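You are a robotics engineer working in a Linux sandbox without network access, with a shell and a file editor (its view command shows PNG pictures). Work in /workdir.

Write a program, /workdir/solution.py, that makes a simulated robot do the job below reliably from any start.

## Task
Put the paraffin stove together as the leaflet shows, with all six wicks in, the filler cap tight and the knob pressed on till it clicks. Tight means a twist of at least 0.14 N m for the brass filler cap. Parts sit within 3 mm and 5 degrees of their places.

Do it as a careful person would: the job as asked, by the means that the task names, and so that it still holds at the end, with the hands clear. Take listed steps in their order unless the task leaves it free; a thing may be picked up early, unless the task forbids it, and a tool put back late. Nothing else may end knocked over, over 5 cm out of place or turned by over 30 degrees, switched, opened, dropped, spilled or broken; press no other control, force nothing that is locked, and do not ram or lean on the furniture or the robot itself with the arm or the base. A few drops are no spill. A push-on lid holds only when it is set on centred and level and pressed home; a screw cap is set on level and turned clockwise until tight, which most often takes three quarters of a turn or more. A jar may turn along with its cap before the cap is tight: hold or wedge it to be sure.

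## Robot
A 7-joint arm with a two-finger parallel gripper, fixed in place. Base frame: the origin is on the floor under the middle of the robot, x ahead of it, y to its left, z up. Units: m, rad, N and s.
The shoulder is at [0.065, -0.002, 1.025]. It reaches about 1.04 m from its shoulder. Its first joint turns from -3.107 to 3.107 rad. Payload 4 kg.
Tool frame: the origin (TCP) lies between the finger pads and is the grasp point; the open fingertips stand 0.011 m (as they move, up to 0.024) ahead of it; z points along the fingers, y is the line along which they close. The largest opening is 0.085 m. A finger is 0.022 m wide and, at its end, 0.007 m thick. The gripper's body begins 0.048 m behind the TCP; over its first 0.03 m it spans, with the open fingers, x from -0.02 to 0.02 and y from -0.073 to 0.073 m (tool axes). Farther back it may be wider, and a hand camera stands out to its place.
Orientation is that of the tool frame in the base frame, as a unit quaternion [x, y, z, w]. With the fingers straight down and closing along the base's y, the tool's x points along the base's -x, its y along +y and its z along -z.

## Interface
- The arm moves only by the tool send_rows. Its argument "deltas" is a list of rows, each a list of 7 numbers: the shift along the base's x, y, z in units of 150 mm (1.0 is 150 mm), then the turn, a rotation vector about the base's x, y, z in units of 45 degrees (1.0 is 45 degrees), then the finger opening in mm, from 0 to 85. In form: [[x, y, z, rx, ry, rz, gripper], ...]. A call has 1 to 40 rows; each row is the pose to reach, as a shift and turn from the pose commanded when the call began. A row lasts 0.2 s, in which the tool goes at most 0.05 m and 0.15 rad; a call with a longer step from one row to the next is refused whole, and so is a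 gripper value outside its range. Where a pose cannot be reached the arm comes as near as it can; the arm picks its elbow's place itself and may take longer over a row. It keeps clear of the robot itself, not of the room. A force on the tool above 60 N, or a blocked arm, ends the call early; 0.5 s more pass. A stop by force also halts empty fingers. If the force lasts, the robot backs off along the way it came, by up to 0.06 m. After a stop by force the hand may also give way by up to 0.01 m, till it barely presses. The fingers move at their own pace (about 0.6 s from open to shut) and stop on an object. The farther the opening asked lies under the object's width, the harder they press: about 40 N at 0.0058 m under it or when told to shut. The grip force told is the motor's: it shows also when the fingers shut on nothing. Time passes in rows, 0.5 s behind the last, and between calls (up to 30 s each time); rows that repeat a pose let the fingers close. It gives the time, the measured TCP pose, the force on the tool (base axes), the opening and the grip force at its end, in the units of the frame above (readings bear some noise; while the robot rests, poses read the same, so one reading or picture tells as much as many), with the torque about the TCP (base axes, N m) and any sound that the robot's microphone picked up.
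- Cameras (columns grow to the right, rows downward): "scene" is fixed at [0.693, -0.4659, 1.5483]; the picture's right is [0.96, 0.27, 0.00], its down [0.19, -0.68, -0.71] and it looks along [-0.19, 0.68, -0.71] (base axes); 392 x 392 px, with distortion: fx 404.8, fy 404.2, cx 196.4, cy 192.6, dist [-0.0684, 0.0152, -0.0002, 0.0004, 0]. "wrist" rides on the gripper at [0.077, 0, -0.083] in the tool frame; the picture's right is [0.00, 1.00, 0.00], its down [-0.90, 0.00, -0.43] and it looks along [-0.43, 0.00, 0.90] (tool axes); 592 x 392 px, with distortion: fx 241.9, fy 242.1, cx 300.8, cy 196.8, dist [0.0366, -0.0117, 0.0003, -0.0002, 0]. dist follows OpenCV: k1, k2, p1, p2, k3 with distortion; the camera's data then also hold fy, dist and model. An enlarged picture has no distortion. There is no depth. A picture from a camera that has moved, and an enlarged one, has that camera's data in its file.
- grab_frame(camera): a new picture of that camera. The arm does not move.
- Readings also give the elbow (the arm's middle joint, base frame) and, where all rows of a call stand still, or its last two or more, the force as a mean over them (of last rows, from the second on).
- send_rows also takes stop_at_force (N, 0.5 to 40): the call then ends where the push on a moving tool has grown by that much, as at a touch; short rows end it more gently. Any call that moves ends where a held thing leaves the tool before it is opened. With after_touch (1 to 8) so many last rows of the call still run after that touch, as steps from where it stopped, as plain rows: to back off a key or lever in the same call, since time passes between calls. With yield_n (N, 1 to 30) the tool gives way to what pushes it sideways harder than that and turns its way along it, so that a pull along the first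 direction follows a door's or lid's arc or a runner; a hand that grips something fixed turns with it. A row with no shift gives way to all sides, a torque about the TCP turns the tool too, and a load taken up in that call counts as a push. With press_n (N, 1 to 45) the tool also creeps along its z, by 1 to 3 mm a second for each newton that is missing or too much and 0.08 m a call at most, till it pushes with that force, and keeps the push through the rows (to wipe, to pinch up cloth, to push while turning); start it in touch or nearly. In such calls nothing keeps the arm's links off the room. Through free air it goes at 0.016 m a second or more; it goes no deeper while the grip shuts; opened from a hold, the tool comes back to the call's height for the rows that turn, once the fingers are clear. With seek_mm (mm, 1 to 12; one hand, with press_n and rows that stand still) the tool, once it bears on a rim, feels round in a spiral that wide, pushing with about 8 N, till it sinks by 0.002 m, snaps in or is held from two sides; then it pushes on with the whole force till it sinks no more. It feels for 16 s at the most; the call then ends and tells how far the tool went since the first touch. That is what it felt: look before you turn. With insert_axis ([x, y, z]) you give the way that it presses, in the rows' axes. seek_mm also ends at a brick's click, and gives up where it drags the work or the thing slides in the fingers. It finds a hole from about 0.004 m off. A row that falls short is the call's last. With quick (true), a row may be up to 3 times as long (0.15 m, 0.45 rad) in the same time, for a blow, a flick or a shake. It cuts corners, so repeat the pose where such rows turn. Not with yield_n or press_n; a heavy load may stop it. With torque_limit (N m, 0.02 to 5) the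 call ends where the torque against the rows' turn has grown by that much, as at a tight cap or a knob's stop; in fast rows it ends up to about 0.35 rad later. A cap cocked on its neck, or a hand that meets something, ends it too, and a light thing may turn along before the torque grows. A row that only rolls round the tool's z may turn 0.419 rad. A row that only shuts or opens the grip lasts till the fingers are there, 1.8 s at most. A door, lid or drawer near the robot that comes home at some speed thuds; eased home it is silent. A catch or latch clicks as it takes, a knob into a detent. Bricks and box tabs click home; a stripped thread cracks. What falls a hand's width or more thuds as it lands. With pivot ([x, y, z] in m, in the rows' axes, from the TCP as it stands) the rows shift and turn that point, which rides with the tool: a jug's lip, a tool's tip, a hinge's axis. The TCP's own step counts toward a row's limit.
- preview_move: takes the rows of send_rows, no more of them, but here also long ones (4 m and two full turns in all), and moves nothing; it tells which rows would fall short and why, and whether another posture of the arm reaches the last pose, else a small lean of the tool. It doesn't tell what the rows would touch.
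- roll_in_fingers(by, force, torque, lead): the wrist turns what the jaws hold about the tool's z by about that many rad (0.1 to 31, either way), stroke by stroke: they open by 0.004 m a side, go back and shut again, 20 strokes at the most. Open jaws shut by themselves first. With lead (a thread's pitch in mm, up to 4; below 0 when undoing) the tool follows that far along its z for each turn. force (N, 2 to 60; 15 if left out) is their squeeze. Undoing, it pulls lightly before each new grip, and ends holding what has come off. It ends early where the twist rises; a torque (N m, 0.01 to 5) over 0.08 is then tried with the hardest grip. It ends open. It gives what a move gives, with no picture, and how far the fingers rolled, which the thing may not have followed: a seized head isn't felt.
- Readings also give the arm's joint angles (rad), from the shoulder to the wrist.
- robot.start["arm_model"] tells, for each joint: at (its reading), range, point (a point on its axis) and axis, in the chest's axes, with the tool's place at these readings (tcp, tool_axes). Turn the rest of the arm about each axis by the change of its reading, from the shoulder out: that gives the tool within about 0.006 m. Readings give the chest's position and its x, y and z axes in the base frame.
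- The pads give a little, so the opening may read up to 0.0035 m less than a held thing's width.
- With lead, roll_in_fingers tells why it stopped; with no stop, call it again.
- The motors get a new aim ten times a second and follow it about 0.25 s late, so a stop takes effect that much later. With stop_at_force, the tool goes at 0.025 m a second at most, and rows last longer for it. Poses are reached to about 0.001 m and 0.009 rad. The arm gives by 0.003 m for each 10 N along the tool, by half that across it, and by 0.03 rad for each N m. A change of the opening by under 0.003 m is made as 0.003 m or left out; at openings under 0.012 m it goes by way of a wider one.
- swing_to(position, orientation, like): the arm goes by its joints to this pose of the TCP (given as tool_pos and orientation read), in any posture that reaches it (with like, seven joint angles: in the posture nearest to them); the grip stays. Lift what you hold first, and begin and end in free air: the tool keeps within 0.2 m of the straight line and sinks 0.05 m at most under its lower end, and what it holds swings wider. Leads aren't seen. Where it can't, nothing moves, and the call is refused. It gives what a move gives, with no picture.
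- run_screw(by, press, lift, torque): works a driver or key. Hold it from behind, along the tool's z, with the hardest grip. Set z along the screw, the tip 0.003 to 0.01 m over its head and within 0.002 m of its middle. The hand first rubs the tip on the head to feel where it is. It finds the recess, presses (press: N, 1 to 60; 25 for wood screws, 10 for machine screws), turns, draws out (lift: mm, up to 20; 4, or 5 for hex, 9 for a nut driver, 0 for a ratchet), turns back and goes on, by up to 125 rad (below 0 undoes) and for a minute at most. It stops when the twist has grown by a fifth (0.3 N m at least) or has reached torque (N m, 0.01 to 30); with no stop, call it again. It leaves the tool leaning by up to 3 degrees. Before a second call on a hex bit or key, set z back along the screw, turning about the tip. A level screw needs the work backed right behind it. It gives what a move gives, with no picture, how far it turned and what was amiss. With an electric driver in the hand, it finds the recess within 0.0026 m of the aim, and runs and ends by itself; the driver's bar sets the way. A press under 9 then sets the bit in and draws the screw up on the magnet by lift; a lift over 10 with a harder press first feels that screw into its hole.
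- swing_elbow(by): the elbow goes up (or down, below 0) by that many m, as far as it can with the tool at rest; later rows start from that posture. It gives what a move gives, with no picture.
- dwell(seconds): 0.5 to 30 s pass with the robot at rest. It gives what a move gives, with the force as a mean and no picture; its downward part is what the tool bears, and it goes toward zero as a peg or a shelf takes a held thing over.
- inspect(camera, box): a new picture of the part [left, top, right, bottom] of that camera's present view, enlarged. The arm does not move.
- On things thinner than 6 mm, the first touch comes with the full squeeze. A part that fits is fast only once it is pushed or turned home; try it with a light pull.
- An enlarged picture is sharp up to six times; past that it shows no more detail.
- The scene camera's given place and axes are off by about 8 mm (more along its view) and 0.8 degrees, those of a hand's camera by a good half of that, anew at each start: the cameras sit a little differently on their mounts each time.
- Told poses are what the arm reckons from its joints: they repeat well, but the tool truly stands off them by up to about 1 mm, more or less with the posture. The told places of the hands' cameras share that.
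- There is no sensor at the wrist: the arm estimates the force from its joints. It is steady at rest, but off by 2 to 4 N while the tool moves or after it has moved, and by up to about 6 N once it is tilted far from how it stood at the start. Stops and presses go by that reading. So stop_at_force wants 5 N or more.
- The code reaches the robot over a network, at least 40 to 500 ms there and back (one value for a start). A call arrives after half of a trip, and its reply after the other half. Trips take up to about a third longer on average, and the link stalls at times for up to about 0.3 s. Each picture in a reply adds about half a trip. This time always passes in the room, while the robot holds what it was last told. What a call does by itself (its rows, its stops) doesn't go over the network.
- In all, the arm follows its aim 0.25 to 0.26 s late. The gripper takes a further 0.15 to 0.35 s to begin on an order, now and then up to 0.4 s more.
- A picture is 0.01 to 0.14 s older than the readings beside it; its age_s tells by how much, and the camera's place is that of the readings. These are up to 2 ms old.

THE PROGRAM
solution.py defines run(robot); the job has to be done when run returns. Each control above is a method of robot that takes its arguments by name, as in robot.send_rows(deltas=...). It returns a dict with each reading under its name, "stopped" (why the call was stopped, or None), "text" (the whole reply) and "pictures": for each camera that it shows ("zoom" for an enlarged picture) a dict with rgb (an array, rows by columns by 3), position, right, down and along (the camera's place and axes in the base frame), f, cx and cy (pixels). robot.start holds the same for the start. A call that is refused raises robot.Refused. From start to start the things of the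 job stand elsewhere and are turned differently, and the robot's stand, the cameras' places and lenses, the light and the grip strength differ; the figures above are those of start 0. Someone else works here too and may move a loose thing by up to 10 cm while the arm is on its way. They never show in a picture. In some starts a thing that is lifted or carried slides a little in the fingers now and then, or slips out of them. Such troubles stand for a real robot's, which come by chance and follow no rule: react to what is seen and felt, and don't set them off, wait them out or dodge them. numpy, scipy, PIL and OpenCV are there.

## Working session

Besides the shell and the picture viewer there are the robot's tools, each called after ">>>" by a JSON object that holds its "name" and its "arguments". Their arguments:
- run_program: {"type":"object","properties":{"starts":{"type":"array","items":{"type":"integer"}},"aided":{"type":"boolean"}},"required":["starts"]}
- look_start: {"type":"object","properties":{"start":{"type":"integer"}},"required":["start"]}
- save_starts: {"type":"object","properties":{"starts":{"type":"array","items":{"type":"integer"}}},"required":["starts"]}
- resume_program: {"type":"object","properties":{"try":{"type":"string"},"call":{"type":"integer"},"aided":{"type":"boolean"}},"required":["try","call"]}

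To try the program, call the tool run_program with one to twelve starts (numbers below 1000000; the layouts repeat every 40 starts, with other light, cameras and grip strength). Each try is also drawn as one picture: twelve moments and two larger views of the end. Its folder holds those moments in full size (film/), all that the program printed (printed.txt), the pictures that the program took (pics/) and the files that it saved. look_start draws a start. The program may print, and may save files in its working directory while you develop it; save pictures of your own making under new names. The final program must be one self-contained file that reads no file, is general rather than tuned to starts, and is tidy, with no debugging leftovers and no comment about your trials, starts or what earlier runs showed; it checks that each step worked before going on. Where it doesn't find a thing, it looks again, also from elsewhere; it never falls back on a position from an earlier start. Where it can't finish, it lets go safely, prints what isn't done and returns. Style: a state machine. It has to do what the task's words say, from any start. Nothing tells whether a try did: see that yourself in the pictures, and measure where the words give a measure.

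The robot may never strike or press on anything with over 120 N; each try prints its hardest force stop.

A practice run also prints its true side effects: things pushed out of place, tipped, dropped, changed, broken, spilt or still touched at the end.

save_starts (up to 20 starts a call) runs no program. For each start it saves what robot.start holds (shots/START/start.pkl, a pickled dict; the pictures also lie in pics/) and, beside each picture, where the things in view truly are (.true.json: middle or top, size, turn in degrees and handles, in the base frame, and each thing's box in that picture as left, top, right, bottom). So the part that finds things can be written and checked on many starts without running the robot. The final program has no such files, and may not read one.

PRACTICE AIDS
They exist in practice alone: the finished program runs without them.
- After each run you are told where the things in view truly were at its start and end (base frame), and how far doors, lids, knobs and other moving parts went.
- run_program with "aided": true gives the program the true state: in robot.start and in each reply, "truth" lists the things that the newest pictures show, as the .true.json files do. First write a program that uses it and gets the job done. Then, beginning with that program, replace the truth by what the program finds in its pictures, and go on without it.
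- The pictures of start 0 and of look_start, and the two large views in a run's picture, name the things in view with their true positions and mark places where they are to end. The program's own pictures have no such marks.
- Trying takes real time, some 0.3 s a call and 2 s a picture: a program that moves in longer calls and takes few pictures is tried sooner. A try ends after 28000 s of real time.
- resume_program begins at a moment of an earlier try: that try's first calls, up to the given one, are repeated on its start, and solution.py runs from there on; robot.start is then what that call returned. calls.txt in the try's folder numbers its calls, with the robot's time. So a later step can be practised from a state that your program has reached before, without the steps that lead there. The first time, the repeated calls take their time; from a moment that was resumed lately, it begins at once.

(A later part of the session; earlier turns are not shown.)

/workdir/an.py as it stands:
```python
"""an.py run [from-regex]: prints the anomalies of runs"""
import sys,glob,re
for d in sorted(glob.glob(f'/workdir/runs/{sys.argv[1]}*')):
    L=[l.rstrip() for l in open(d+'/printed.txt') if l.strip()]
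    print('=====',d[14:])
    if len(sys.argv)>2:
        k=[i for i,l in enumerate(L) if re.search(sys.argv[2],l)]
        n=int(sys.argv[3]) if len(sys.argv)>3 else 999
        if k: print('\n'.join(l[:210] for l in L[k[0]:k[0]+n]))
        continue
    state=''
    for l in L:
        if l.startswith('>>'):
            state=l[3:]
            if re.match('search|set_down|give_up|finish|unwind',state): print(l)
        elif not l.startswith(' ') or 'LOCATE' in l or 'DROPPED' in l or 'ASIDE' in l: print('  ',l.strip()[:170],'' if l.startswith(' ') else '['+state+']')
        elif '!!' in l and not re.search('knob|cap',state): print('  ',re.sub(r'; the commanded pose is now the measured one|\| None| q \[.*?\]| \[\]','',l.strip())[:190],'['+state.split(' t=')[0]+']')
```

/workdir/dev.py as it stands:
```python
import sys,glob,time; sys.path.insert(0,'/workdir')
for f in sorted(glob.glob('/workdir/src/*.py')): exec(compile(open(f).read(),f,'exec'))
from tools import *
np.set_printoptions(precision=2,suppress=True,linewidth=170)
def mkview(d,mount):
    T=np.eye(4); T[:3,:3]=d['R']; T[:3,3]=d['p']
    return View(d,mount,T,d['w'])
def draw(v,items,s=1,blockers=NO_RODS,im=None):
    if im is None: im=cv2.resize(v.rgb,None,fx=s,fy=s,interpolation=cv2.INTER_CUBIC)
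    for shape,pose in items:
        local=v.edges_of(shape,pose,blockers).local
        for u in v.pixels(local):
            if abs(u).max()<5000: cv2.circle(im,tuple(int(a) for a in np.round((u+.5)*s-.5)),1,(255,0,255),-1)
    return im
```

```bash
cd /workdir && wc -l src/*.py
```

```text
    22 src/a_head.py
   178 src/b_geom.py
   324 src/c_shapes.py
   350 src/d_view.py
   249 src/e_arm.py
   459 src/f_room.py
   353 src/g_eyes.py
   405 src/h_job.py
  2340 total
```

```bash
cd /workdir && cat src/g_eyes.py
```

```text
# ---------------------------------------------------------------- looking for things

SURE, CLEAR, LIKELY, STILL_THERE = 0.5, 0.4, 0.3, 0.2   # scores at which a match counts, by how wide the search was


def search_step(kind):
    return float(np.clip(kind.shape.extent / 14, 2.5 * MM, 6 * MM))


def stances_of(kind, leaning):
    """The ways in which a thing rests on a bare table, or those in which it leans on something."""
    angle = 2 * search_step(kind) / kind.shape.extent
    tilts = np.multiply(kind.tilts, DEG)
    if leaning:
        tilts = [tilt for tilt in np.arange(angle, max(tilts.max(), 88 * DEG), angle)
                 if abs(tilts - tilt).min() > angle / 2]
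    spins = np.arange(0, kind.symmetry, 8 * DEG) if kind.symmetry and not leaning else [0]
    return [turned(resting(kind.shape, direction * tilt), UP * turn, np.zeros(3))
            for tilt in tilts for direction in circle(int(2 * np.pi * np.sin(tilt) / angle) + 1) for turn in spins]


def levelled(kind, pose):
    """The pose at the tilt at which a thing rests on level ground, if there is such a tilt near its own."""
    for tilt in np.multiply(kind.tilts, DEG):
        if abs(tilt - tilt_of(pose)) < 15 * DEG:
            side = compass(bearing(axis(pose)) + np.pi / 2)
            return turned(pose, side * (tilt - tilt_of(pose)), apply(pose, kind.shape.middle))
    return None


def gleams(views, shape, pose):
    """Whether the top of a standing thing is much brighter than the table round it."""
    rings = circle(16) * shape.extent * 0.3 + 2 * shape.middle, circle(16) * shape.extent * 1.2
    top, table = (np.concatenate([view.tones(view.shown(apply(pose, ring))) for view in views]) for ring in rings)
    return min(len(top), len(table)) > 0 and np.median(top) > 1.45 * np.median(table)


def notches(views, shape, pose):
    """How plainly a lying knob or cap shows the row of dark notches that runs round it near its closed end."""
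    shares = [0]
    for view in views:
        out = circle(240)
        out = out[out @ unit(apply(inverse(pose), origin(view.camera))) > 0.6] * shape.rods[0, 8]
        rows = np.array([view.tones(apply(pose, out + UP * z * MM)) for z in np.arange(6, 14.1, 0.5)])
        shares += list((rows[-7:] < 0.6 * np.median(rows, 0)).mean(1)) if len(out) else []
    return max(shares)


def turn_matters(kind, pose):
    return bool(kind.symmetry) or np.sin(tilt_of(pose)) > 0.1


class Eyes:
    """Keeps the room up to date with the cameras."""

    def __init__(self, arm, room):
        self.arm, self.room = arm, room

    def cruise_over(self, tool):
        """Takes the empty hand to above a pose, keeping over things even if they have been shifted."""
        arm, room = self.arm, self.room
        columns = np.vstack([columns_over(room.rods()) + (0, 0, 0.07, 0), columns_over(room.clutter) + (0, 0, 0.01, 0)])
        arm.travel(route(arm.tool, tool, hand_balls(arm.opening), columns, room.table, 0.04))

    def look_at(self, point, distance, turn=0.0, slant=16 * DEG):
        tool = viewpoint(point, distance, azimuth_of(point) + turn, self.arm, self.room, slant)
        self.cruise_over(tool)
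        if norm(origin(tool) - origin(self.arm.tool)) > 5 * MM:
            self.arm.move(tool, step=0.02)

    def cells_round(self, centre, radius):
        """The squares of the table within reach and within this radius."""
        cells = grid(radius, CELL) + at_height(centre, self.room.table)
        return [cell for cell in cells
                if flat_distance(cell, centre) < radius + CELL / 2 and flat_distance(cell, SHOULDER) < 1.05]

    # ---- the tank

    def green_places(self, view):
        """Where a picture shows large green things, the largest first."""
        green = COLOURS["green"](*cv2.split(view.smooth)).astype(np.uint8)
        green = cv2.morphologyEx(green, cv2.MORPH_CLOSE, np.ones((7, 7)))
        _, _, stats, centres = cv2.connectedComponentsWithStats(green)
        order = [k for k in np.argsort(-stats[:, cv2.CC_STAT_AREA]) if k and stats[k, cv2.CC_STAT_AREA] > 150]
        places = view.on_plane(centres[order], self.room.table + 0.06)
        return [place for place in places if 0.25 < flat_distance(place, SHOULDER) < 0.95][:3]

    def spot_tank(self):
        """Looks for the bare tank, at any height near the table's, among the green things in the wrist's view."""
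        view = self.arm.photo()
        stances = [frame(UP * lift, UP * turn) for lift in (-0.025, 0, 0.025) for turn in turns_by(12 * DEG)]
        cells = [at_height(place, self.room.table) for place in self.green_places(view)]
        for rough in scan([view], TANK.shape, stances, cells, 3 * MM, 2):
            close = self.arm.photo(apply(rough.pose, TANK.shape.skin), 0.02)
            found = self.apparent_tank(close, rough.pose, (0, 120, 240))
            if found.score > 0.45:
                return found.pose
        return None

    def apparent_tank(self, view, pose, turns=(0,)):
        """The pose at which the tank appears in one picture, whatever the error of the camera's mount."""
        poses = [moved(pose, UP * lift * MM) @ spin((turn + trim) * DEG)
                 for lift in (-12, -6, 0, 6, 12) for turn in turns for trim in (-4, 0, 4)]
        rough = best_match([view], TANK.shape, poses, grid(0.021, 1.5 * MM), 1.5 * MM)
        return fit([view], TANK.shape, rough.pose, (5, 5, 8, 1, 1, 3), reaches=(2, 1.5, 1, 0.6))

    def calibrate(self):
        """Sees the tank from several sides, and so learns the camera's mount and the table's height."""
        room, views, apparent = self.room, [], []
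        for turn, distance, slant in ((0, 0.3, 48), (75, 0.26, 40), (0, 0.2, 0), (-75, 0.26, 40)):
            self.look_at(apply(room.tank.pose, UP * DECK * MM), distance, turn * DEG, slant * DEG)
            views.append(self.arm.photo(room.tank.skin, 0.012))
            apparent.append(self.apparent_tank(views[-1], room.tank.pose).pose)
        level = frame(origin(apparent[0]), UP * yaw(apparent[0]))
        found = fit(views, TANK.shape, level, (20, 20, 20, 0.05, 0.05, 3), apparent=apparent)
        if min(match([view], TANK.shape, found.pose).score for view in views) < 0.55:
            self.arm.mount.offset = np.eye(4)
            return False
        room.tank.pose, room.table = found.pose, found.pose[2, 3]
        return True

    def stove_near(self, pose, views, reach):
        """The best match of the tank, with all that sits on it, near a pose."""
        room = self.room
        blockers = room.rods(without=[room.tank, *room.seated()])
        found = settle(views, room.stove(), pose, reach, 6 * DEG, blockers)
        if room.seated(RING):
            return found
        seated = [place_rods(found.pose @ inverse(room.tank.pose), part.rods) for part in room.seated()]
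        bare = fit(views, TANK.shape, found.pose, (0.7, 0.7, 0.2, 0, 0, 0.5), blockers=np.vstack([blockers, *seated]),
                   reaches=(0.8, 0.5))
        return found._replace(pose=bare.pose)

    def measure_stove(self, spot=None):
        """Finds the tank again from where the hand is, with a closer look at a spot. Tells whether it is in view."""
        arm, room = self.arm, self.room
        views = [arm.photo(room.tank.skin, 0.01)] + ([] if spot is None else [arm.photo([spot], 0.04)])
        found = self.stove_near(room.tank.pose, views, 8 * MM)
        if found.score < LIKELY:
            view = arm.photo()
            stances = [spin(yaw(room.tank.pose) + turn * DEG) for turn in range(-42, 43, 6)]
            cells, blockers = self.cells_round(room.tank.middle, CELL), room.rods(without=[room.tank, *room.seated()])
            rough = scan([view], room.stove(), stances, cells, 3 * MM, 4, blockers=blockers)
            other = best_of(self.stove_near(candidate.pose, [view], 5 * MM) for candidate in rough)
            if norm(origin(other.pose) - origin(found.pose)) > 6 * MM:
                other = self.stove_near(other.pose, [arm.photo(apply(other.pose, TANK.shape.skin), 0.01)], 5 * MM)
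                found = other if other.score > found.score else found
        if found.score > 0.16:
            room.relocate(room.tank, frame(at_height(origin(found.pose), room.table), UP * yaw(found.pose)))
        return found.score > 0.16

    def find_stove(self):
        """Takes the empty hand over the stove and measures it, from other sides too if need be."""
        for turn, distance, slant in ((0, 0.3, 24), (60, 0.36, 32), (-60, 0.36, 32)):
            self.look_at(apply(self.room.tank.pose, UP * DECK * MM), distance, turn * DEG, slant * DEG)
            if self.measure_stove():
                return
        raise Trouble("the tank is not to be seen")

    # ---- the loose parts

    def find_standing(self, thing, views, cells):
        """Searches these cells for a thing that stands upright on the table."""
        kind, room = thing.kind, self.room
        stances = [spin(turn) for turn in np.arange(0, kind.symmetry or 1e-6, 10 * DEG)]
        turn, step = (6 * DEG, 5 * MM) if kind.symmetry else (0, 2.5 * MM)
        rough = [other.pose for other in scan(views, kind.shape, stances, cells, step, 20)]
        found = [settle(views, kind.shape, pose, 8 * MM, turn)
                 for pose in [pose for pose in rough if room.has_space_for(thing, pose, 6 * MM)][:8]]
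        if kind is RACK:
            found = [rack._replace(score=0.2 + min(rack.score, self.contents_of(rack.pose, views))) for rack in found]
        if kind is INNER:   # the leaflet shows a dark sleeve; a bright one of the same size is not the stove's
            found = [other for other in found if not gleams(views, kind.shape, other.pose)]
        best = clearest(other for other in found if room.has_space_for(thing, other.pose))
        if best.score > CLEAR:
            thing.pose = moved(best.pose, UP * (room.table - best.pose[2, 3]))

    def contents_of(self, rack, views):
        """The score of the clearest wick or leg in the holes of a rack at this pose."""
        return max(best_match(views, kind.shape, rack_holes(rack), grid(2 * MM, MM)).score for kind in (WICK, LEG))

    def read_rack(self, turn):
        """Sees which holes of the rack hold legs and which wicks."""
        room, rack = self.room, self.room.rack
        across = wrap(yaw(rack.pose) + np.pi / 2 - azimuth_of(rack.middle), np.pi)
        self.look_at(apply(rack.pose, UP * 0.04), 0.3, across + turn)
        views = [self.arm.photo(np.vstack([rack.skin, rack.skin + UP * 0.13]), 0.005)]
        room.relocate(rack, settle(views, RACK.shape, rack.pose, 8 * MM, 4 * DEG).pose)
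        for kind in (LEG, WICK):
            found = [settle(views, kind.shape, hole, 3 * MM, blockers=room.rods()) for hole in room.empty_holes()]
            wanted = [part for part in room.loose(kind) if part.pose is None]
            for part, best in zip(wanted, sorted(found, key=lambda other: -other.score)):
                if best.score > 0.18:
                    part.pose, part.base = best.pose, rack

    def follow_rack(self):
        """Measures the rack again, and takes along what stands in it. Tells whether it has been moved."""
        room, rack = self.room, self.room.rack
        self.look_at(rack.middle, 0.36)
        views, before = [self.arm.photo([rack.middle], 0.22)], rack.pose
        stances = [spin(yaw(before) + turn * DEG) for turn in range(-40, 41, 8)]
        rough = scan(views, RACK.shape, stances, self.cells_round(rack.middle, CELL), 5 * MM, 3)
        found = clearest(settle(views, RACK.shape, other.pose, 8 * MM, 6 * DEG) for other in rough)
        if found.score > LIKELY and RACK.shape.apart(found.pose, before) > 6 * MM:
            room.relocate(rack, found.pose)
        return rack.pose is not before

    def table_places(self, offsets):
        """Places on the table, given by how far they lie to the left of the tank and beyond it; and the way beyond."""
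        tank = origin(self.room.tank.pose)
        beyond = yaw(self.room.tank.pose) + np.pi / 2
        beyond = beyond if abs(wrap(beyond - azimuth_of(tank))) < 40 * DEG else azimuth_of(tank)
        return [tank + compass(beyond + np.pi / 2) * left + compass(beyond) * ahead for left, ahead in offsets], beyond

    def survey(self, round_number):
        """Looks over the table on both sides of the tank for all that is missing; each round from other places."""
        arm, room = self.arm, self.room
        shift = ((0, 0), (0.1, -0.08), (-0.1, 0.06))[round_number % 3]
        places, beyond = self.table_places(np.add([(0.33, 0.1), (0.1, 0.02), (-0.18, 0.07), (-0.4, 0.02)], shift))
        wide, close = [], []
        for place in places:
            self.look_at(place, 0.44, beyond - azimuth_of(place))
            wide.append(arm.photo())
            close += [arm.photo([place + compass(beyond) * depth], 0.17) for depth in (-0.12, 0.08)]
        cells = [cell for cell in self.cells_round(room.tank.middle, 0.7)
                 if any(view.holds(view.project(cell), -40) for view in close)]
        for thing in sorted([*room.loose(), room.rack], key=lambda other: -other.shape.extent):
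            if thing.pose is None and thing.kind not in (WICK, LEG):
                self.find_standing(thing, close, cells)
        if room.rack.pose is not None and any(part.pose is None for part in room.loose(WICK) + room.loose(LEG)):
            self.read_rack((0, 40, -40)[round_number % 3] * DEG)
        room.map_clutter(wide)

    def look_round(self, place, margin, spread):
        """Pictures of a place from above and from two sides."""
        views = []
        for turn, slant in ((spread, 40), (0, 12), (-spread, 40)):
            self.look_at(place, 0.3, turn * DEG, slant * DEG)
            views.append(self.arm.photo([place], margin))
        return views

    def refine(self, part, views, poses, place, reach):
        """Matches of a part that lies about as in one of these poses, or in a nest within reach of a place."""
        kind, shape, step, blockers = part.kind, part.shape, search_step(part.kind), self.room.rods()
        found = []
        for nest in self.room.nests_for(kind):
            if flat_distance(origin(nest), place) < reach:
                upright = settle(views, shape, nest, 2 * MM, 2 * DEG * bool(kind.symmetry), blockers)
                leaning = hunt(views, shape, nest, (1.5, 1.5, 0, 9, 9, 0), nest, blockers).pose
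                found += [upright._replace(size=1.1 * upright.size),
                          fit(views, shape, leaning, (1, 1, 0.2, 2, 2, 0), blockers=blockers)]
        for pose in poses:
            askew = polish(views, shape, pose, step, np.arange(0, kind.symmetry or 1e-6, 4 * DEG), blockers)
            level = levelled(kind, askew.pose)
            loose = [askew._replace(size=0.9 * askew.size)]
            if level is not None:
                level = moved(level, UP * self.room.ground().lifts(shape.underside(level, 3 * MM))[0])
                loose.append(settle(views, shape, level, 2 * step, 4 * DEG * turn_matters(kind, level), blockers))
            found += [other for other in loose if self.room.has_space_for(part, other.pose)]
        return found

    def locate(self, part, views, place, examined):
        """Poses near a place in which a part may lie, whatever it lies on; the clearest first."""
        shape, step, ground, found = part.shape, search_step(part.kind), self.room.ground(), []
        for leaning in (False, True):
            rough = scan(views, shape, stances_of(part.kind, leaning), self.cells_round(place, CELL), step, 10, ground)
            found += self.refine(part, views, [other.pose for other in rough], place, 0 if leaning else 0.18)
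            distinct = []
            for other in sorted(found, key=lambda other: -other.merit):
                taken = examined + [apply(better.pose, shape.middle) for better in distinct]
                if other.score > STILL_THERE and all(norm(apply(other.pose, shape.middle) - at) > 0.02 for at in taken):
                    distinct.append(other)
            if any(other.score > part.kind.sure for other in distinct):
                break
        return [other.pose for other in sorted(distinct, key=lambda other: -other.score)]

    def confirm(self, part, pose):
        """The best match, in close pictures, of a part that seems to lie at a pose or the other way round."""
        shape, place = part.shape, apply(pose, part.shape.middle)
        views = self.look_round(place, 1.1 * shape.extent + 0.015, 55)
        flips = [shape.flipped(pose) @ frame(UP * shift * shape.extent / 6) for shift in (-1, 0, 1)]
        found = [best_of(self.refine(part, views, [start], place, 0.02))
                 for start in [pose] + flips * (not part.kind.reversible)]
        best = clearest(found)
        if part.kind in (KNOB, CAP) and best.score > LIKELY and np.sin(tilt_of(best.pose)) > 0.7:
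            ways = best.pose, shape.flipped(best.pose)
            return best._replace(pose=max(ways, key=lambda way: notches(views, shape, way)))
        return best

    def search(self, part, phantoms):
        """Looks for a part where it was last seen, then all over the table. Tells whether it has been found.

        Phantoms are places where it seemed to be but was not. Till there is one, a fair match is worth a try.
        """
        room, sure, examined, best = self.room, part.kind.sure, [], NO_MATCH
        places, _ = self.table_places(product((-0.42, -0.21, 0, 0.21, 0.42), (-0.1, 0.11)))
        if part.last_seen is not None:
            last = at_height(part.last_seen, room.table)
            places = [last, last] + sorted(places, key=lambda place: norm(place - last))
        for number, place in enumerate(places):
            enough = CLEAR if number == 2 and not phantoms else sure
            if best.score > enough:
                break
            if 0.25 < flat_distance(place, SHOULDER) < 0.95:
                place = place + UP * (0.06 if flat_distance(place, room.tank.middle) < 0.12 else 0.02)
                views = self.look_round(place, 0.14, 30 if number == 1 else 75)
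                for pose in self.locate(part, views, place, examined)[:3]:
                    if best.score < sure:
                        examined.append(apply(pose, part.shape.middle))
                        found = self.confirm(part, pose)
                        if found.score > sure or all(norm(examined[-1] - at) > 0.04 for at in phantoms):
                            best = clearest([best, found])
        part.pose = best.pose if best.score > CLEAR else None
        return part.pose is not None

    def measure_loose(self, part):
        """Measures a loose part near its last place. Tells whether it is there, as far as the hand's shade lets."""
        views = [self.arm.photo(part.skin, 0.012)]
        turn = 4 * DEG * turn_matters(part.kind, part.pose)
        found = settle(views, part.shape, part.pose, 8 * MM, turn, self.room.rods(without=[part]))
        if found.score > STILL_THERE:
            part.pose = found.pose
        return found.score > STILL_THERE or views[0].rgb.mean() < 18

    def measure_held(self, part, gripped):
        """The pose in the tool's frame of a part that was gripped so, and whether it has slid in the fingers since."""
        arm, shape = self.arm, part.shape
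        pose = arm.tool @ gripped
        pads = arm.tool @ frame(UP * (fingertip(arm.width) - GRIP_DEPTH), (0, -pitch_of(arm.tool), 0))
        views = [arm.photo(apply(pose, shape.skin), 0.014)]
        steady, rocked = (fit(views, shape, start, (0.7, 0.4, 0.2, 1.5, 2, 1.5), pads)
                          for start in (pose, hunt(views, shape, pose, (0, 0, 0, 4, 3, 6), pads).pose))
        steady = rocked if rocked.merit > 1.15 * steady.merit + 1 else steady
        starts = [turned(moved(pose, -UP * drop * MM), pads[:3, 1] * angle * DEG, origin(pads))
                  for angle, drop in product(range(-28, 29, 14), (0, 12, 28))]
        slid = [hunt(views, shape, start, (2.5, 0, 8, 9, 8, 6), pads) for start in starts]
        slid = [other for other in slid if other.score > STILL_THERE
                and between_pads(apply(inverse(arm.tool) @ other.pose, shape.surface(3 * MM)), arm.width).any()]
        slid = best_of(fit(views, shape, other.pose, (0.8, 0.6, 2, 1.5, 3, 1.5), pads)
                       for other in sorted(slid, key=lambda other: -other.merit)[:3])
        return inverse(arm.tool) @ (slid if slid.beats(steady) else steady).pose, slid.beats(steady)

    def measure_seated(self, part, play_up=0.2):
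        """The best match of a part that should lie on its seat, but may have got caught over it."""
        views, blockers = [self.arm.photo(part.skin, 0.01)], self.room.rods(without=[part])
        shape, turn = part.shape, 2 * bool(part.kind.symmetry)
        rough = match(views, shape, part.pose, grid(4 * MM, MM), MM, blockers)
        home = fit(views, shape, rough.pose, (1, 1, play_up, 1, 1, turn), blockers=blockers)
        rough = hunt(views, shape, moved(part.pose, UP * 6 * MM), (4, 4, 7, 7, 7, 2 * turn), part.pose, blockers)
        caught = fit(views, shape, rough.pose, (1, 1, 1, 1, 1, turn), blockers=blockers)
        return caught if caught.beats(home) and home.score < SURE else home
```

```bash
cd /workdir && cat src/h_job.py
```

```text
# ---------------------------------------------------------------- the job

CAP_TORQUE, CAP_LEAD = 0.25, 2.0    # N m, mm
MOST_TRIES = 16                     # for one step


class Hopeless(Exception):
    """The job cannot be finished."""


class Job:
    """The state machine. Each state is a method that gives the next state, or None at the end."""

    def __init__(self, robot):
        self.robot = robot
        self.arm, self.room = Arm(robot), Room()
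        self.eyes = Eyes(self.arm, self.room)
        self.surveys = self.steps_done = 0
        self.part = self.grip = None
        self.waiting = None     # the step's own part, while another one is taken out of its way
        self.gripped = None     # the part's pose in the tool's frame when it was gripped, or after it last slid
        self.held = None        # the same, as last measured
        self.tries = self.detours = self.misses = 0
        self.failed = []        # tool poses that have gone wrong in this step
        self.phantoms = []      # places where the part has seemed to be in this step, but was not
        self.target = None      # the tool pose that the hand is on its way to
        self.trouble = None

    @property
    def step(self):
        return STEPS[self.steps_done]

    def run(self):
        state = self.find_tank
        while state:
            try:
                state = state()
            except (Trouble, self.robot.Refused) as trouble:
                print(f"{state.__name__}: {trouble}")
                self.trouble, state = trouble, self.again(self.recover)
            except Hopeless as reason:
                print(f"{state.__name__}: {reason}")
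                state = self.give_up

    def again(self, state):
        """The state with which to try once more, unless the step has been tried too often."""
        self.tries += 1
        return state if self.tries < MOST_TRIES else self.give_up

    def planner(self):
        return Planner(self.room, self.part, None if self.waiting else self.step, self.failed, self.detours)

    # ---- finding the things

    def find_tank(self):
        arm, eyes, room = self.arm, self.eyes, self.room
        room.tank.pose = None
        arm.move(within_reach(moved(arm.tool, UP * max(room.table + 0.42 - arm.tool[2, 3], 0))))
        all_round = [at_height(SHOULDER + 0.55 * compass(angle * DEG), room.table) for angle in (45, 0, 90, -45, -90)]
        for place in eyes.green_places(arm.scene()) + all_round:
            arm.swing_to(viewpoint(place, 0.42, azimuth_of(place), arm, room))
            room.tank.pose = eyes.spot_tank()
            if room.tank.pose is not None and eyes.calibrate():
                return self.survey
        raise Hopeless("the tank is not to be seen")

    def survey(self):
        room = self.room
        self.eyes.survey(self.surveys)
        self.surveys += 1
        missing = any(thing.pose is None for thing in (room.rack, *room.parts))
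        return self.survey if missing and self.surveys < 3 else self.choose_part

    def choose_part(self):
        """Takes up the next step."""
        room = self.room
        self.tries, self.detours, self.failed, self.phantoms, self.waiting = 0, 0, [], [], None
        if self.steps_done == len(STEPS):
            return self.finish
        for part in room.seated():
            if part.step is self.step:
                self.part = part
                return self.fasten
        self.part = self.easiest_part()
        return self.search if self.part.pose is None else self.approach

    def easiest_part(self):
        """The step's part that is nearest the stove. One that lies flat and well clear is kept for a near seat."""
        def effort(part):
            if part.pose is None:
                return np.inf
            distance = flat_distance(part.middle, self.room.tank.middle)
            return distance + (distance > 0.2 and part.middle[2] < self.room.table + 0.012)

        return min(self.room.loose(self.step.kind), key=effort)

    def search(self):
        """Finds a part that is not where it was thought to be."""
        room, part = self.room, self.part
        if part.base is room.rack and self.eyes.follow_rack():
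            return self.approach
        part.lose()
        self.eyes.find_stove()
        if not self.eyes.search(part, self.phantoms):
            raise Hopeless(f"the {part.kind.name} is not to be seen")
        for step in room.open_steps(part.kind):
            if room.is_on_seat(part.pose, step):
                part.base, part.step = room.tank, step
                return self.fasten if step is self.step else self.choose_part
        if flat_distance(part.middle, room.tank.middle) < 0.1 and part.middle[2] > room.table + 0.05:
            part.base = room.tank
        self.part = part if self.waiting else self.easiest_part()
        return self.approach

    # ---- taking a part to its seat

    def approach(self):
        """Goes to the part, and measures it from high above and from near by."""
        arm, eyes, part = self.arm, self.eyes, self.part
        self.grip = self.planner().best_grip()[1]
        if self.grip is None:
            return self.make_room
        self.target, on_part = self.grip.tool, inverse(part.pose) @ self.grip.tool
        arm.opening = self.grip.opening
        eyes.cruise_over(drawn_back(self.target, 0.045))
        if eyes.measure_loose(part):
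            arm.move(drawn_back(part.pose @ on_part, 0.045), step=0.018)
            if eyes.measure_loose(part):
                self.target = part.pose @ on_part
                return self.take_hold
        raise NotThere(f"the {part.kind.name} is not where it was")

    def make_room(self):
        """Frees a part that the hand cannot get at: another that stands round it is set aside, or it is shoved."""
        part = self.part
        around = [other for other in self.room.loose() if other is not part and other.pose is not None
                  and flat_distance(other.middle, part.middle) < 0.75 * other.shape.extent - part.shape.extent / 2]
        if around and not self.waiting:
            self.waiting, self.part = part, around[0]
            return self.again(self.approach)
        return self.shove

    def shove(self):
        """Pushes the part with the shut fingers to where there is more room."""
        arm, tools = self.arm, self.planner().best_shove()
        if tools is None:
            raise Hopeless(f"the {self.part.kind.name} lies where the hand cannot get at it")
        self.target, arm.opening = tools[0], 0
        self.eyes.cruise_over(drawn_back(self.target, 0.04))
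        arm.move(drawn_back(self.target, 0.04), step=0.018)
        self.reach(self.target)
        arm.feel(tools[1])
        arm.move(within_reach(drawn_back(arm.tool, 0.04)), step=0.01)
        self.failed.append(self.target)
        return self.again(self.search)

    def reach(self, tool):
        """Goes gently to a pose at which the fingertips may just touch something."""
        arm = self.arm
        if arm.feel(tool, 8):
            if norm(origin(tool) - origin(arm.tool)) > 3 * MM:
                raise Trouble("the hand met something")
            arm.nudge(UP * 0.8 * MM)

    def take_hold(self):
        arm, part, tool, width = self.arm, self.part, self.target, self.grip.width
        arm.move(drawn_back(tool, 0.03))
        self.reach(tool)
        arm.set_opening(0)
        if not max(width - 3 * MM, 0.8 * MM) < arm.width < width + 3 * MM:
            raise NotThere(f"the fingers did not close on the {part.kind.name}")
        self.held = moved(inverse(arm.tool) @ tool, origin(inverse(arm.tool) @ tool) * (0, -1, 0)) @ self.grip.held
        arm.holding, arm.sounds, part.base, self.gripped, self.misses = True, [], None, self.held, 0
        return self.carry

    def check_hold(self):
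        """Measures the part in the hand. Tells whether it still sits there about as it did."""
        before = self.held
        self.held, has_slid = self.eyes.measure_held(self.part, self.gripped)
        self.gripped = self.held if has_slid else self.gripped
        self.part.pose = self.arm.tool @ self.held
        return self.part.shape.apart(before, self.held) < 6 * MM

    def lift_toward(self, planner):
        """Lifts the part, and takes it toward the target till it is high enough. Gives the rest of the way."""
        arm, room, shape = self.arm, self.room, self.part.shape
        load = apply(self.held, np.vstack([shape.skin, shape.middle]))
        balls = np.vstack([hand_balls(arm.width), np.c_[load, np.full(len(load), 2 * MM)]])
        stove_top = max(thing.skin[:, 2].max() for thing in (room.tank, *room.seated())) + 4 * MM
        columns = np.vstack([columns_over(planner.rods), [*room.tank.middle[:2], 0.16, stove_top]])
        way = route(arm.tool, self.target, balls, columns, room.table, 0.016, planner.ground)
        summit = int(np.argmax([pose[2, 3] > way[-1][2, 3] - 2 * MM for pose in way]))
        lifts = np.arange(0.02, way[0][2, 3] - arm.tool[2, 3] - 0.02, 0.02)
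        arm.move(*[within_reach(moved(arm.tool, UP * lift), origin(self.held)) for lift in lifts], way[0], step=0.012)
        if summit:
            arm.move(*way[1:summit + 1], step=0.03)
        return way[summit:]

    def carry(self):
        """Takes the part over its seat or its resting place, with a look at it before it passes over the stove."""
        planner = self.planner()
        setting = (planner.best_setting(self.held, self.grip.width, aside=self.misses > 2)[1]
                   or planner.best_setting(self.held, self.grip.width)[1])
        if setting is None:
            raise Hopeless(f"there is no way to set the {self.part.kind.name} down")
        self.target = setting.tool
        way = self.lift_toward(planner)
        if not self.check_hold():
            return self.again(self.carry)
        self.arm.travel(way, step=0.03)
        return self.line_up if setting.on_seat else self.set_down

    def tool_for(self, height):
        """The tool pose that holds the part level and straight over its seat, its foot at this height."""
        pose, seat = self.target @ self.held, self.room.seat(self.step)
        pose = turned(pose, swing(axis(pose), UP), origin(pose))
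        if self.part.kind.symmetry:
            pose = turned(pose, UP * wrap(yaw(seat) - yaw(pose), self.part.kind.symmetry), origin(pose))
        return moved(pose, at_height(origin(seat), self.room.table + height) - origin(pose)) @ inverse(self.held)

    def line_up(self):
        """Brings the part just over its guide, measuring it and the stove till they agree."""
        arm, room, part, step = self.arm, self.room, self.part, self.step
        for _ in range(6):
            planned, steady = origin(room.seat(step)), self.check_hold()
            if not self.eyes.measure_stove(planned):
                raise Trouble("the tank is not where it was")
            if not steady or flat_distance(planned, origin(room.seat(step))) > 0.012:
                return self.again(self.carry)
            wanted = self.tool_for((step.entry + 5) * MM)
            off = origin(wanted @ self.held) - origin(part.pose)
            if norm(off[:2]) < 1.2 * MM and abs(off[2]) < 4 * MM and tilt_of(part.pose) < 1.2 * DEG:
                break
            if off[2] < -6 * MM and norm(off[:2]) > 3 * MM:
                arm.move(moved(arm.tool, at_height(off, 0)), step=0.01)
            if arm.feel(wanted, 8):
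                arm.rise(0.012)
        return self.lower

    def lower(self):
        """Lowers the part till it rests on its seat, or till it will slide home by itself."""
        arm, room, part, step = self.arm, self.room, self.part, self.step
        planned = (self.target @ self.held)[2, 3] - room.table
        seat = step.seat[2] * MM
        arm.feel(self.tool_for(np.clip(planned, seat + 1.5 * MM, seat + 21 * MM) if step.drop else seat - 2 * MM))
        part.pose = arm.tool @ self.held
        if part.pose[2, 3] - room.table < (step.entry - 6 if step.drop else step.seat[2] + 3.5) * MM:
            return self.let_go
        arm.rise(room.table + (step.entry + 5) * MM - part.pose[2, 3])
        self.misses += 1
        return self.again(self.line_up if self.misses <= 2 else self.carry)

    def release(self):
        arm = self.arm
        arm.set_opening(self.grip.width + RELEASE_BY)
        arm.move(within_reach(drawn_back(arm.tool, 0.045)), step=0.01)

    def let_go(self):
        """Leaves the part on its seat and checks that it is there."""
        room, part = self.room, self.part
        self.release()
        part.pose = frame(origin(room.seat(self.step)), UP * yaw(part.pose))
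        found = self.eyes.measure_seated(part)
        if found.score < STILL_THERE or not room.is_on_seat(found.pose, self.step):
            raise Trouble(f"the {part.kind.name} is not seen on its seat")
        part.pose, part.base, part.step = found.pose, room.tank, self.step
        return self.fasten

    def set_down(self):
        """Puts the part on bare table, to take a better hold of it or to have it out of the way."""
        self.arm.feel(moved(self.target, -UP * 3 * MM))
        if self.arm.tool[2, 3] > self.target[2, 3] + 8 * MM:
            raise Trouble(f"the {self.part.kind.name} met something on its way down")
        self.part.pose = self.target @ self.held
        self.release()
        self.detours += not self.waiting
        self.part, self.waiting = self.waiting or self.part, None
        return self.again(self.search)

    # ---- making the knob and the cap fast

    def fasten(self):
        return {KNOB: self.press_knob, CAP: self.tighten_cap}.get(self.part.kind, self.step_done)

    def fast_height(self):
        return self.room.table + (self.step.seat[2] - self.step.sink) * MM

    def go_over(self, point, opening, pitches):
        """Takes the hand over a point. Gives the steepest tool pose in reach that has the fingertips there."""
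        arm, room = self.arm, self.room
        rods, balls = room.obstacles(without=[self.part]), hand_balls(opening)
        tools = [hand_down(point, azimuth_of(point) + turn, pitch) @ frame(-UP * fingertip(opening))
                 for pitch, turn in product(pitches, np.arange(-90, 91, 15) * DEG)]
        choices = [(strain(tool) + strain(moved(tool, UP * 0.03)) + 10 * pitch_of(tool), tool) for tool in tools]
        self.target = cheapest(choices, lambda tool: crowding(place_balls(tool, balls), rods, room.table))[1]
        if self.target is None:
            raise Hopeless(f"the {self.part.kind.name} is out of reach")
        self.eyes.cruise_over(moved(self.target, UP * 0.03))
        return self.target

    def press_knob(self):
        """Presses on the knob with the shut fingertips, harder and harder and always straight down, till it clicks."""
        arm, part = self.arm, self.part
        if not arm.has_heard("snap"):
            arm.opening = 0
            tool = self.go_over(apply(part.pose, UP * 18 * MM), 0, np.arange(0, 21, 4) * DEG)
            if pitch_of(tool) > DEG:
                tool = moved(tool, compass(heading_of(tool)) * 8 * MM + UP * 0.011 * np.sin(pitch_of(tool)))
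            arm.move(moved(tool, UP * 0.02), moved(tool, UP * 0.004), step=0.015)
            arm.nudge(np.zeros(3))
            rest, inward = arm.force.copy(), -compass(azimuth_of(origin(tool)))
            arm.feel(moved(tool, -UP * 0.004), 5)
            for push in (8, 14, 20, 26, 32, 38, 44, 50, 50):
                if not arm.has_heard("snap"):
                    missing = UP * push - (arm.force - rest)
                    arm.nudge((-missing * (0.3, 0.3, 0.65) + inward * missing[2] * 0.1) * MM)
            arm.rise(0.05)
        if not arm.has_heard("snap"):
            raise Trouble("the knob did not click")
        part.pose[2, 3] = self.fast_height()
        return self.step_done

    def tighten_cap(self):
        """Screws the cap down till the twist says that it is tight, and sees that it has gone home."""
        arm, part = self.arm, self.part
        width = CAP.holds[0].width * MM
        arm.opening = width + OPEN_BY
        tool = self.go_over(apply(part.pose, UP * 3 * MM), width, [0])
        arm.move(moved(tool, UP * 0.018), step=0.015)
        if arm.feel(tool, 8):
            raise Trouble("the hand met something")
        tight = arm.screw(3.5, CAP_TORQUE, CAP_LEAD)
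        arm.set_opening(width + OPEN_BY)
        arm.rise(0.045)
        part.pose[2, 3] = self.fast_height()
        if not tight or not self.eyes.measure_stove():
            raise Trouble("the cap did not get tight")
        found = self.eyes.measure_seated(part, play_up=2)
        if found.score < STILL_THERE or found.pose[2, 3] > self.fast_height() + 2.5 * MM:
            raise Trouble("the cap has not gone home")
        return self.step_done

    def step_done(self):
        self.steps_done += 1
        return self.choose_part

    # ---- trouble, and the end

    def recover(self):
        """Backs away from what went wrong, and goes on with the part in the hand or looks for it again."""
        arm, part = self.arm, self.part
        if isinstance(self.trouble, Slipped):
            part.pose = arm.tool @ self.held
        elif self.target is not None:
            self.failed.append(self.target)
        if isinstance(self.trouble, NotThere):
            self.phantoms.append(part.middle)
        if part is not None and not arm.holding and self.grip is not None:
            arm.set_opening(max(arm.opening, self.grip.width + RELEASE_BY))
            arm.follow([within_reach(drawn_back(arm.tool, 0.04))], 4 * MM, np.inf, stop_at_force=15)
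        arm.rise(0.04)
        if isinstance(self.trouble, FellShort):
            arm.rise(max(self.room.table + 0.3 - arm.tool[2, 3], 0))
            arm.unwind()
        if part is None:
            return self.survey if self.surveys else self.find_tank
        self.misses += 1
        return self.carry if arm.holding else self.search

    def give_up(self):
        """Tells what is left undone, sets down what the hand holds and takes the hand clear."""
        arm = self.arm
        print("Not done:", ", ".join(step.kind.name for step in STEPS[self.steps_done:]))
        for action in (self.go_aside, self.put_down, lambda: arm.rise(0.1)):
            try:
                action()
            except (Trouble, self.robot.Refused) as trouble:
                print(f"give_up: {trouble}")

    def go_aside(self):
        """Takes what the hand holds over bare table, if there is a place for it."""
        if self.arm.holding:
            planner = self.planner()
            setting = planner.best_setting(self.held, self.grip.width, aside=True)[1]
            if setting:
                self.target = setting.tool
                self.arm.move(*self.lift_toward(planner), step=0.03)

    def put_down(self):
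        """Lowers what the hand holds till it rests on something, and lets go of it."""
        arm = self.arm
        if arm.holding:
            lowest = apply(arm.tool @ self.held, self.part.shape.skin)[:, 2].min()
            arm.feel(moved(arm.tool, UP * (self.room.table - 3 * MM - lowest)))
            self.release()

    def finish(self):
        self.arm.rise(0.08)
        print("The stove is complete.")


def run(robot):
    Job(robot).run()
```

```bash
cd /workdir && python an.py 028_start96 'take_hold inner' 12 | cut -c1-220 | head -70; python show.py 028_start96 103 104 107 108
```

```text
===== 028_start96
>> take_hold inner sleeve t=424 cpu=124 call=233
>> carry inner sleeve t=429 cpu=124 call=236
      setting cost 0.48 seat rel -43 pitch 30 roll -0 (496.1 335.4 85.0) tilt 0.0 dir 125 yaw -79.6
      measure_held v [103] 0.67/34 0.78/43 0.80/46  change [-3.1  1.1  0.2] 4.8deg w 45.2 | T-e [ 0.9  0.8 -0.1] tilt 0 yaw -141.0
>> line_up inner sleeve t=440 cpu=125 call=240
      measure_held v [104] 0.36/16 0.46/22 0.66/35 SLID change [-16.6   8.8   4.6] 22.1deg w 45.2 | T-e [ 7.3 -3.1 -2.8] tilt 0 yaw 139.0
      measure_stove v [105, 106] scores 0.62 (495.7 334.8 0.0) tilt 0.0 dir 0 yaw -49.5 | T-e [ 0.5  1.9 -0.4] tilt 0 yaw -50.0
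>> carry inner sleeve t=440 cpu=126 call=243
      setting cost 0.62 seat rel -86 pitch 49 roll 10 (495.7 334.8 85.0) tilt 0.0 dir 159 yaw -124.5
      measure_held v [107] 0.63/34 0.68/36 0.68/35  change [ 0.8  0.1 -0.1] 0.9deg w 45.2 | T-e [ 7.  -3.  -2.5] tilt 0 yaw 139.0
>> line_up inner sleeve t=448 cpu=127 call=247
      measure_held v [108] 0.63/33 0.64/35 0.64/35  change [0.4 0.6 0. ] 1.1deg w 45.2 | T-e [ 3.8 -8.   0.1] tilt 22 yaw 98.0
```

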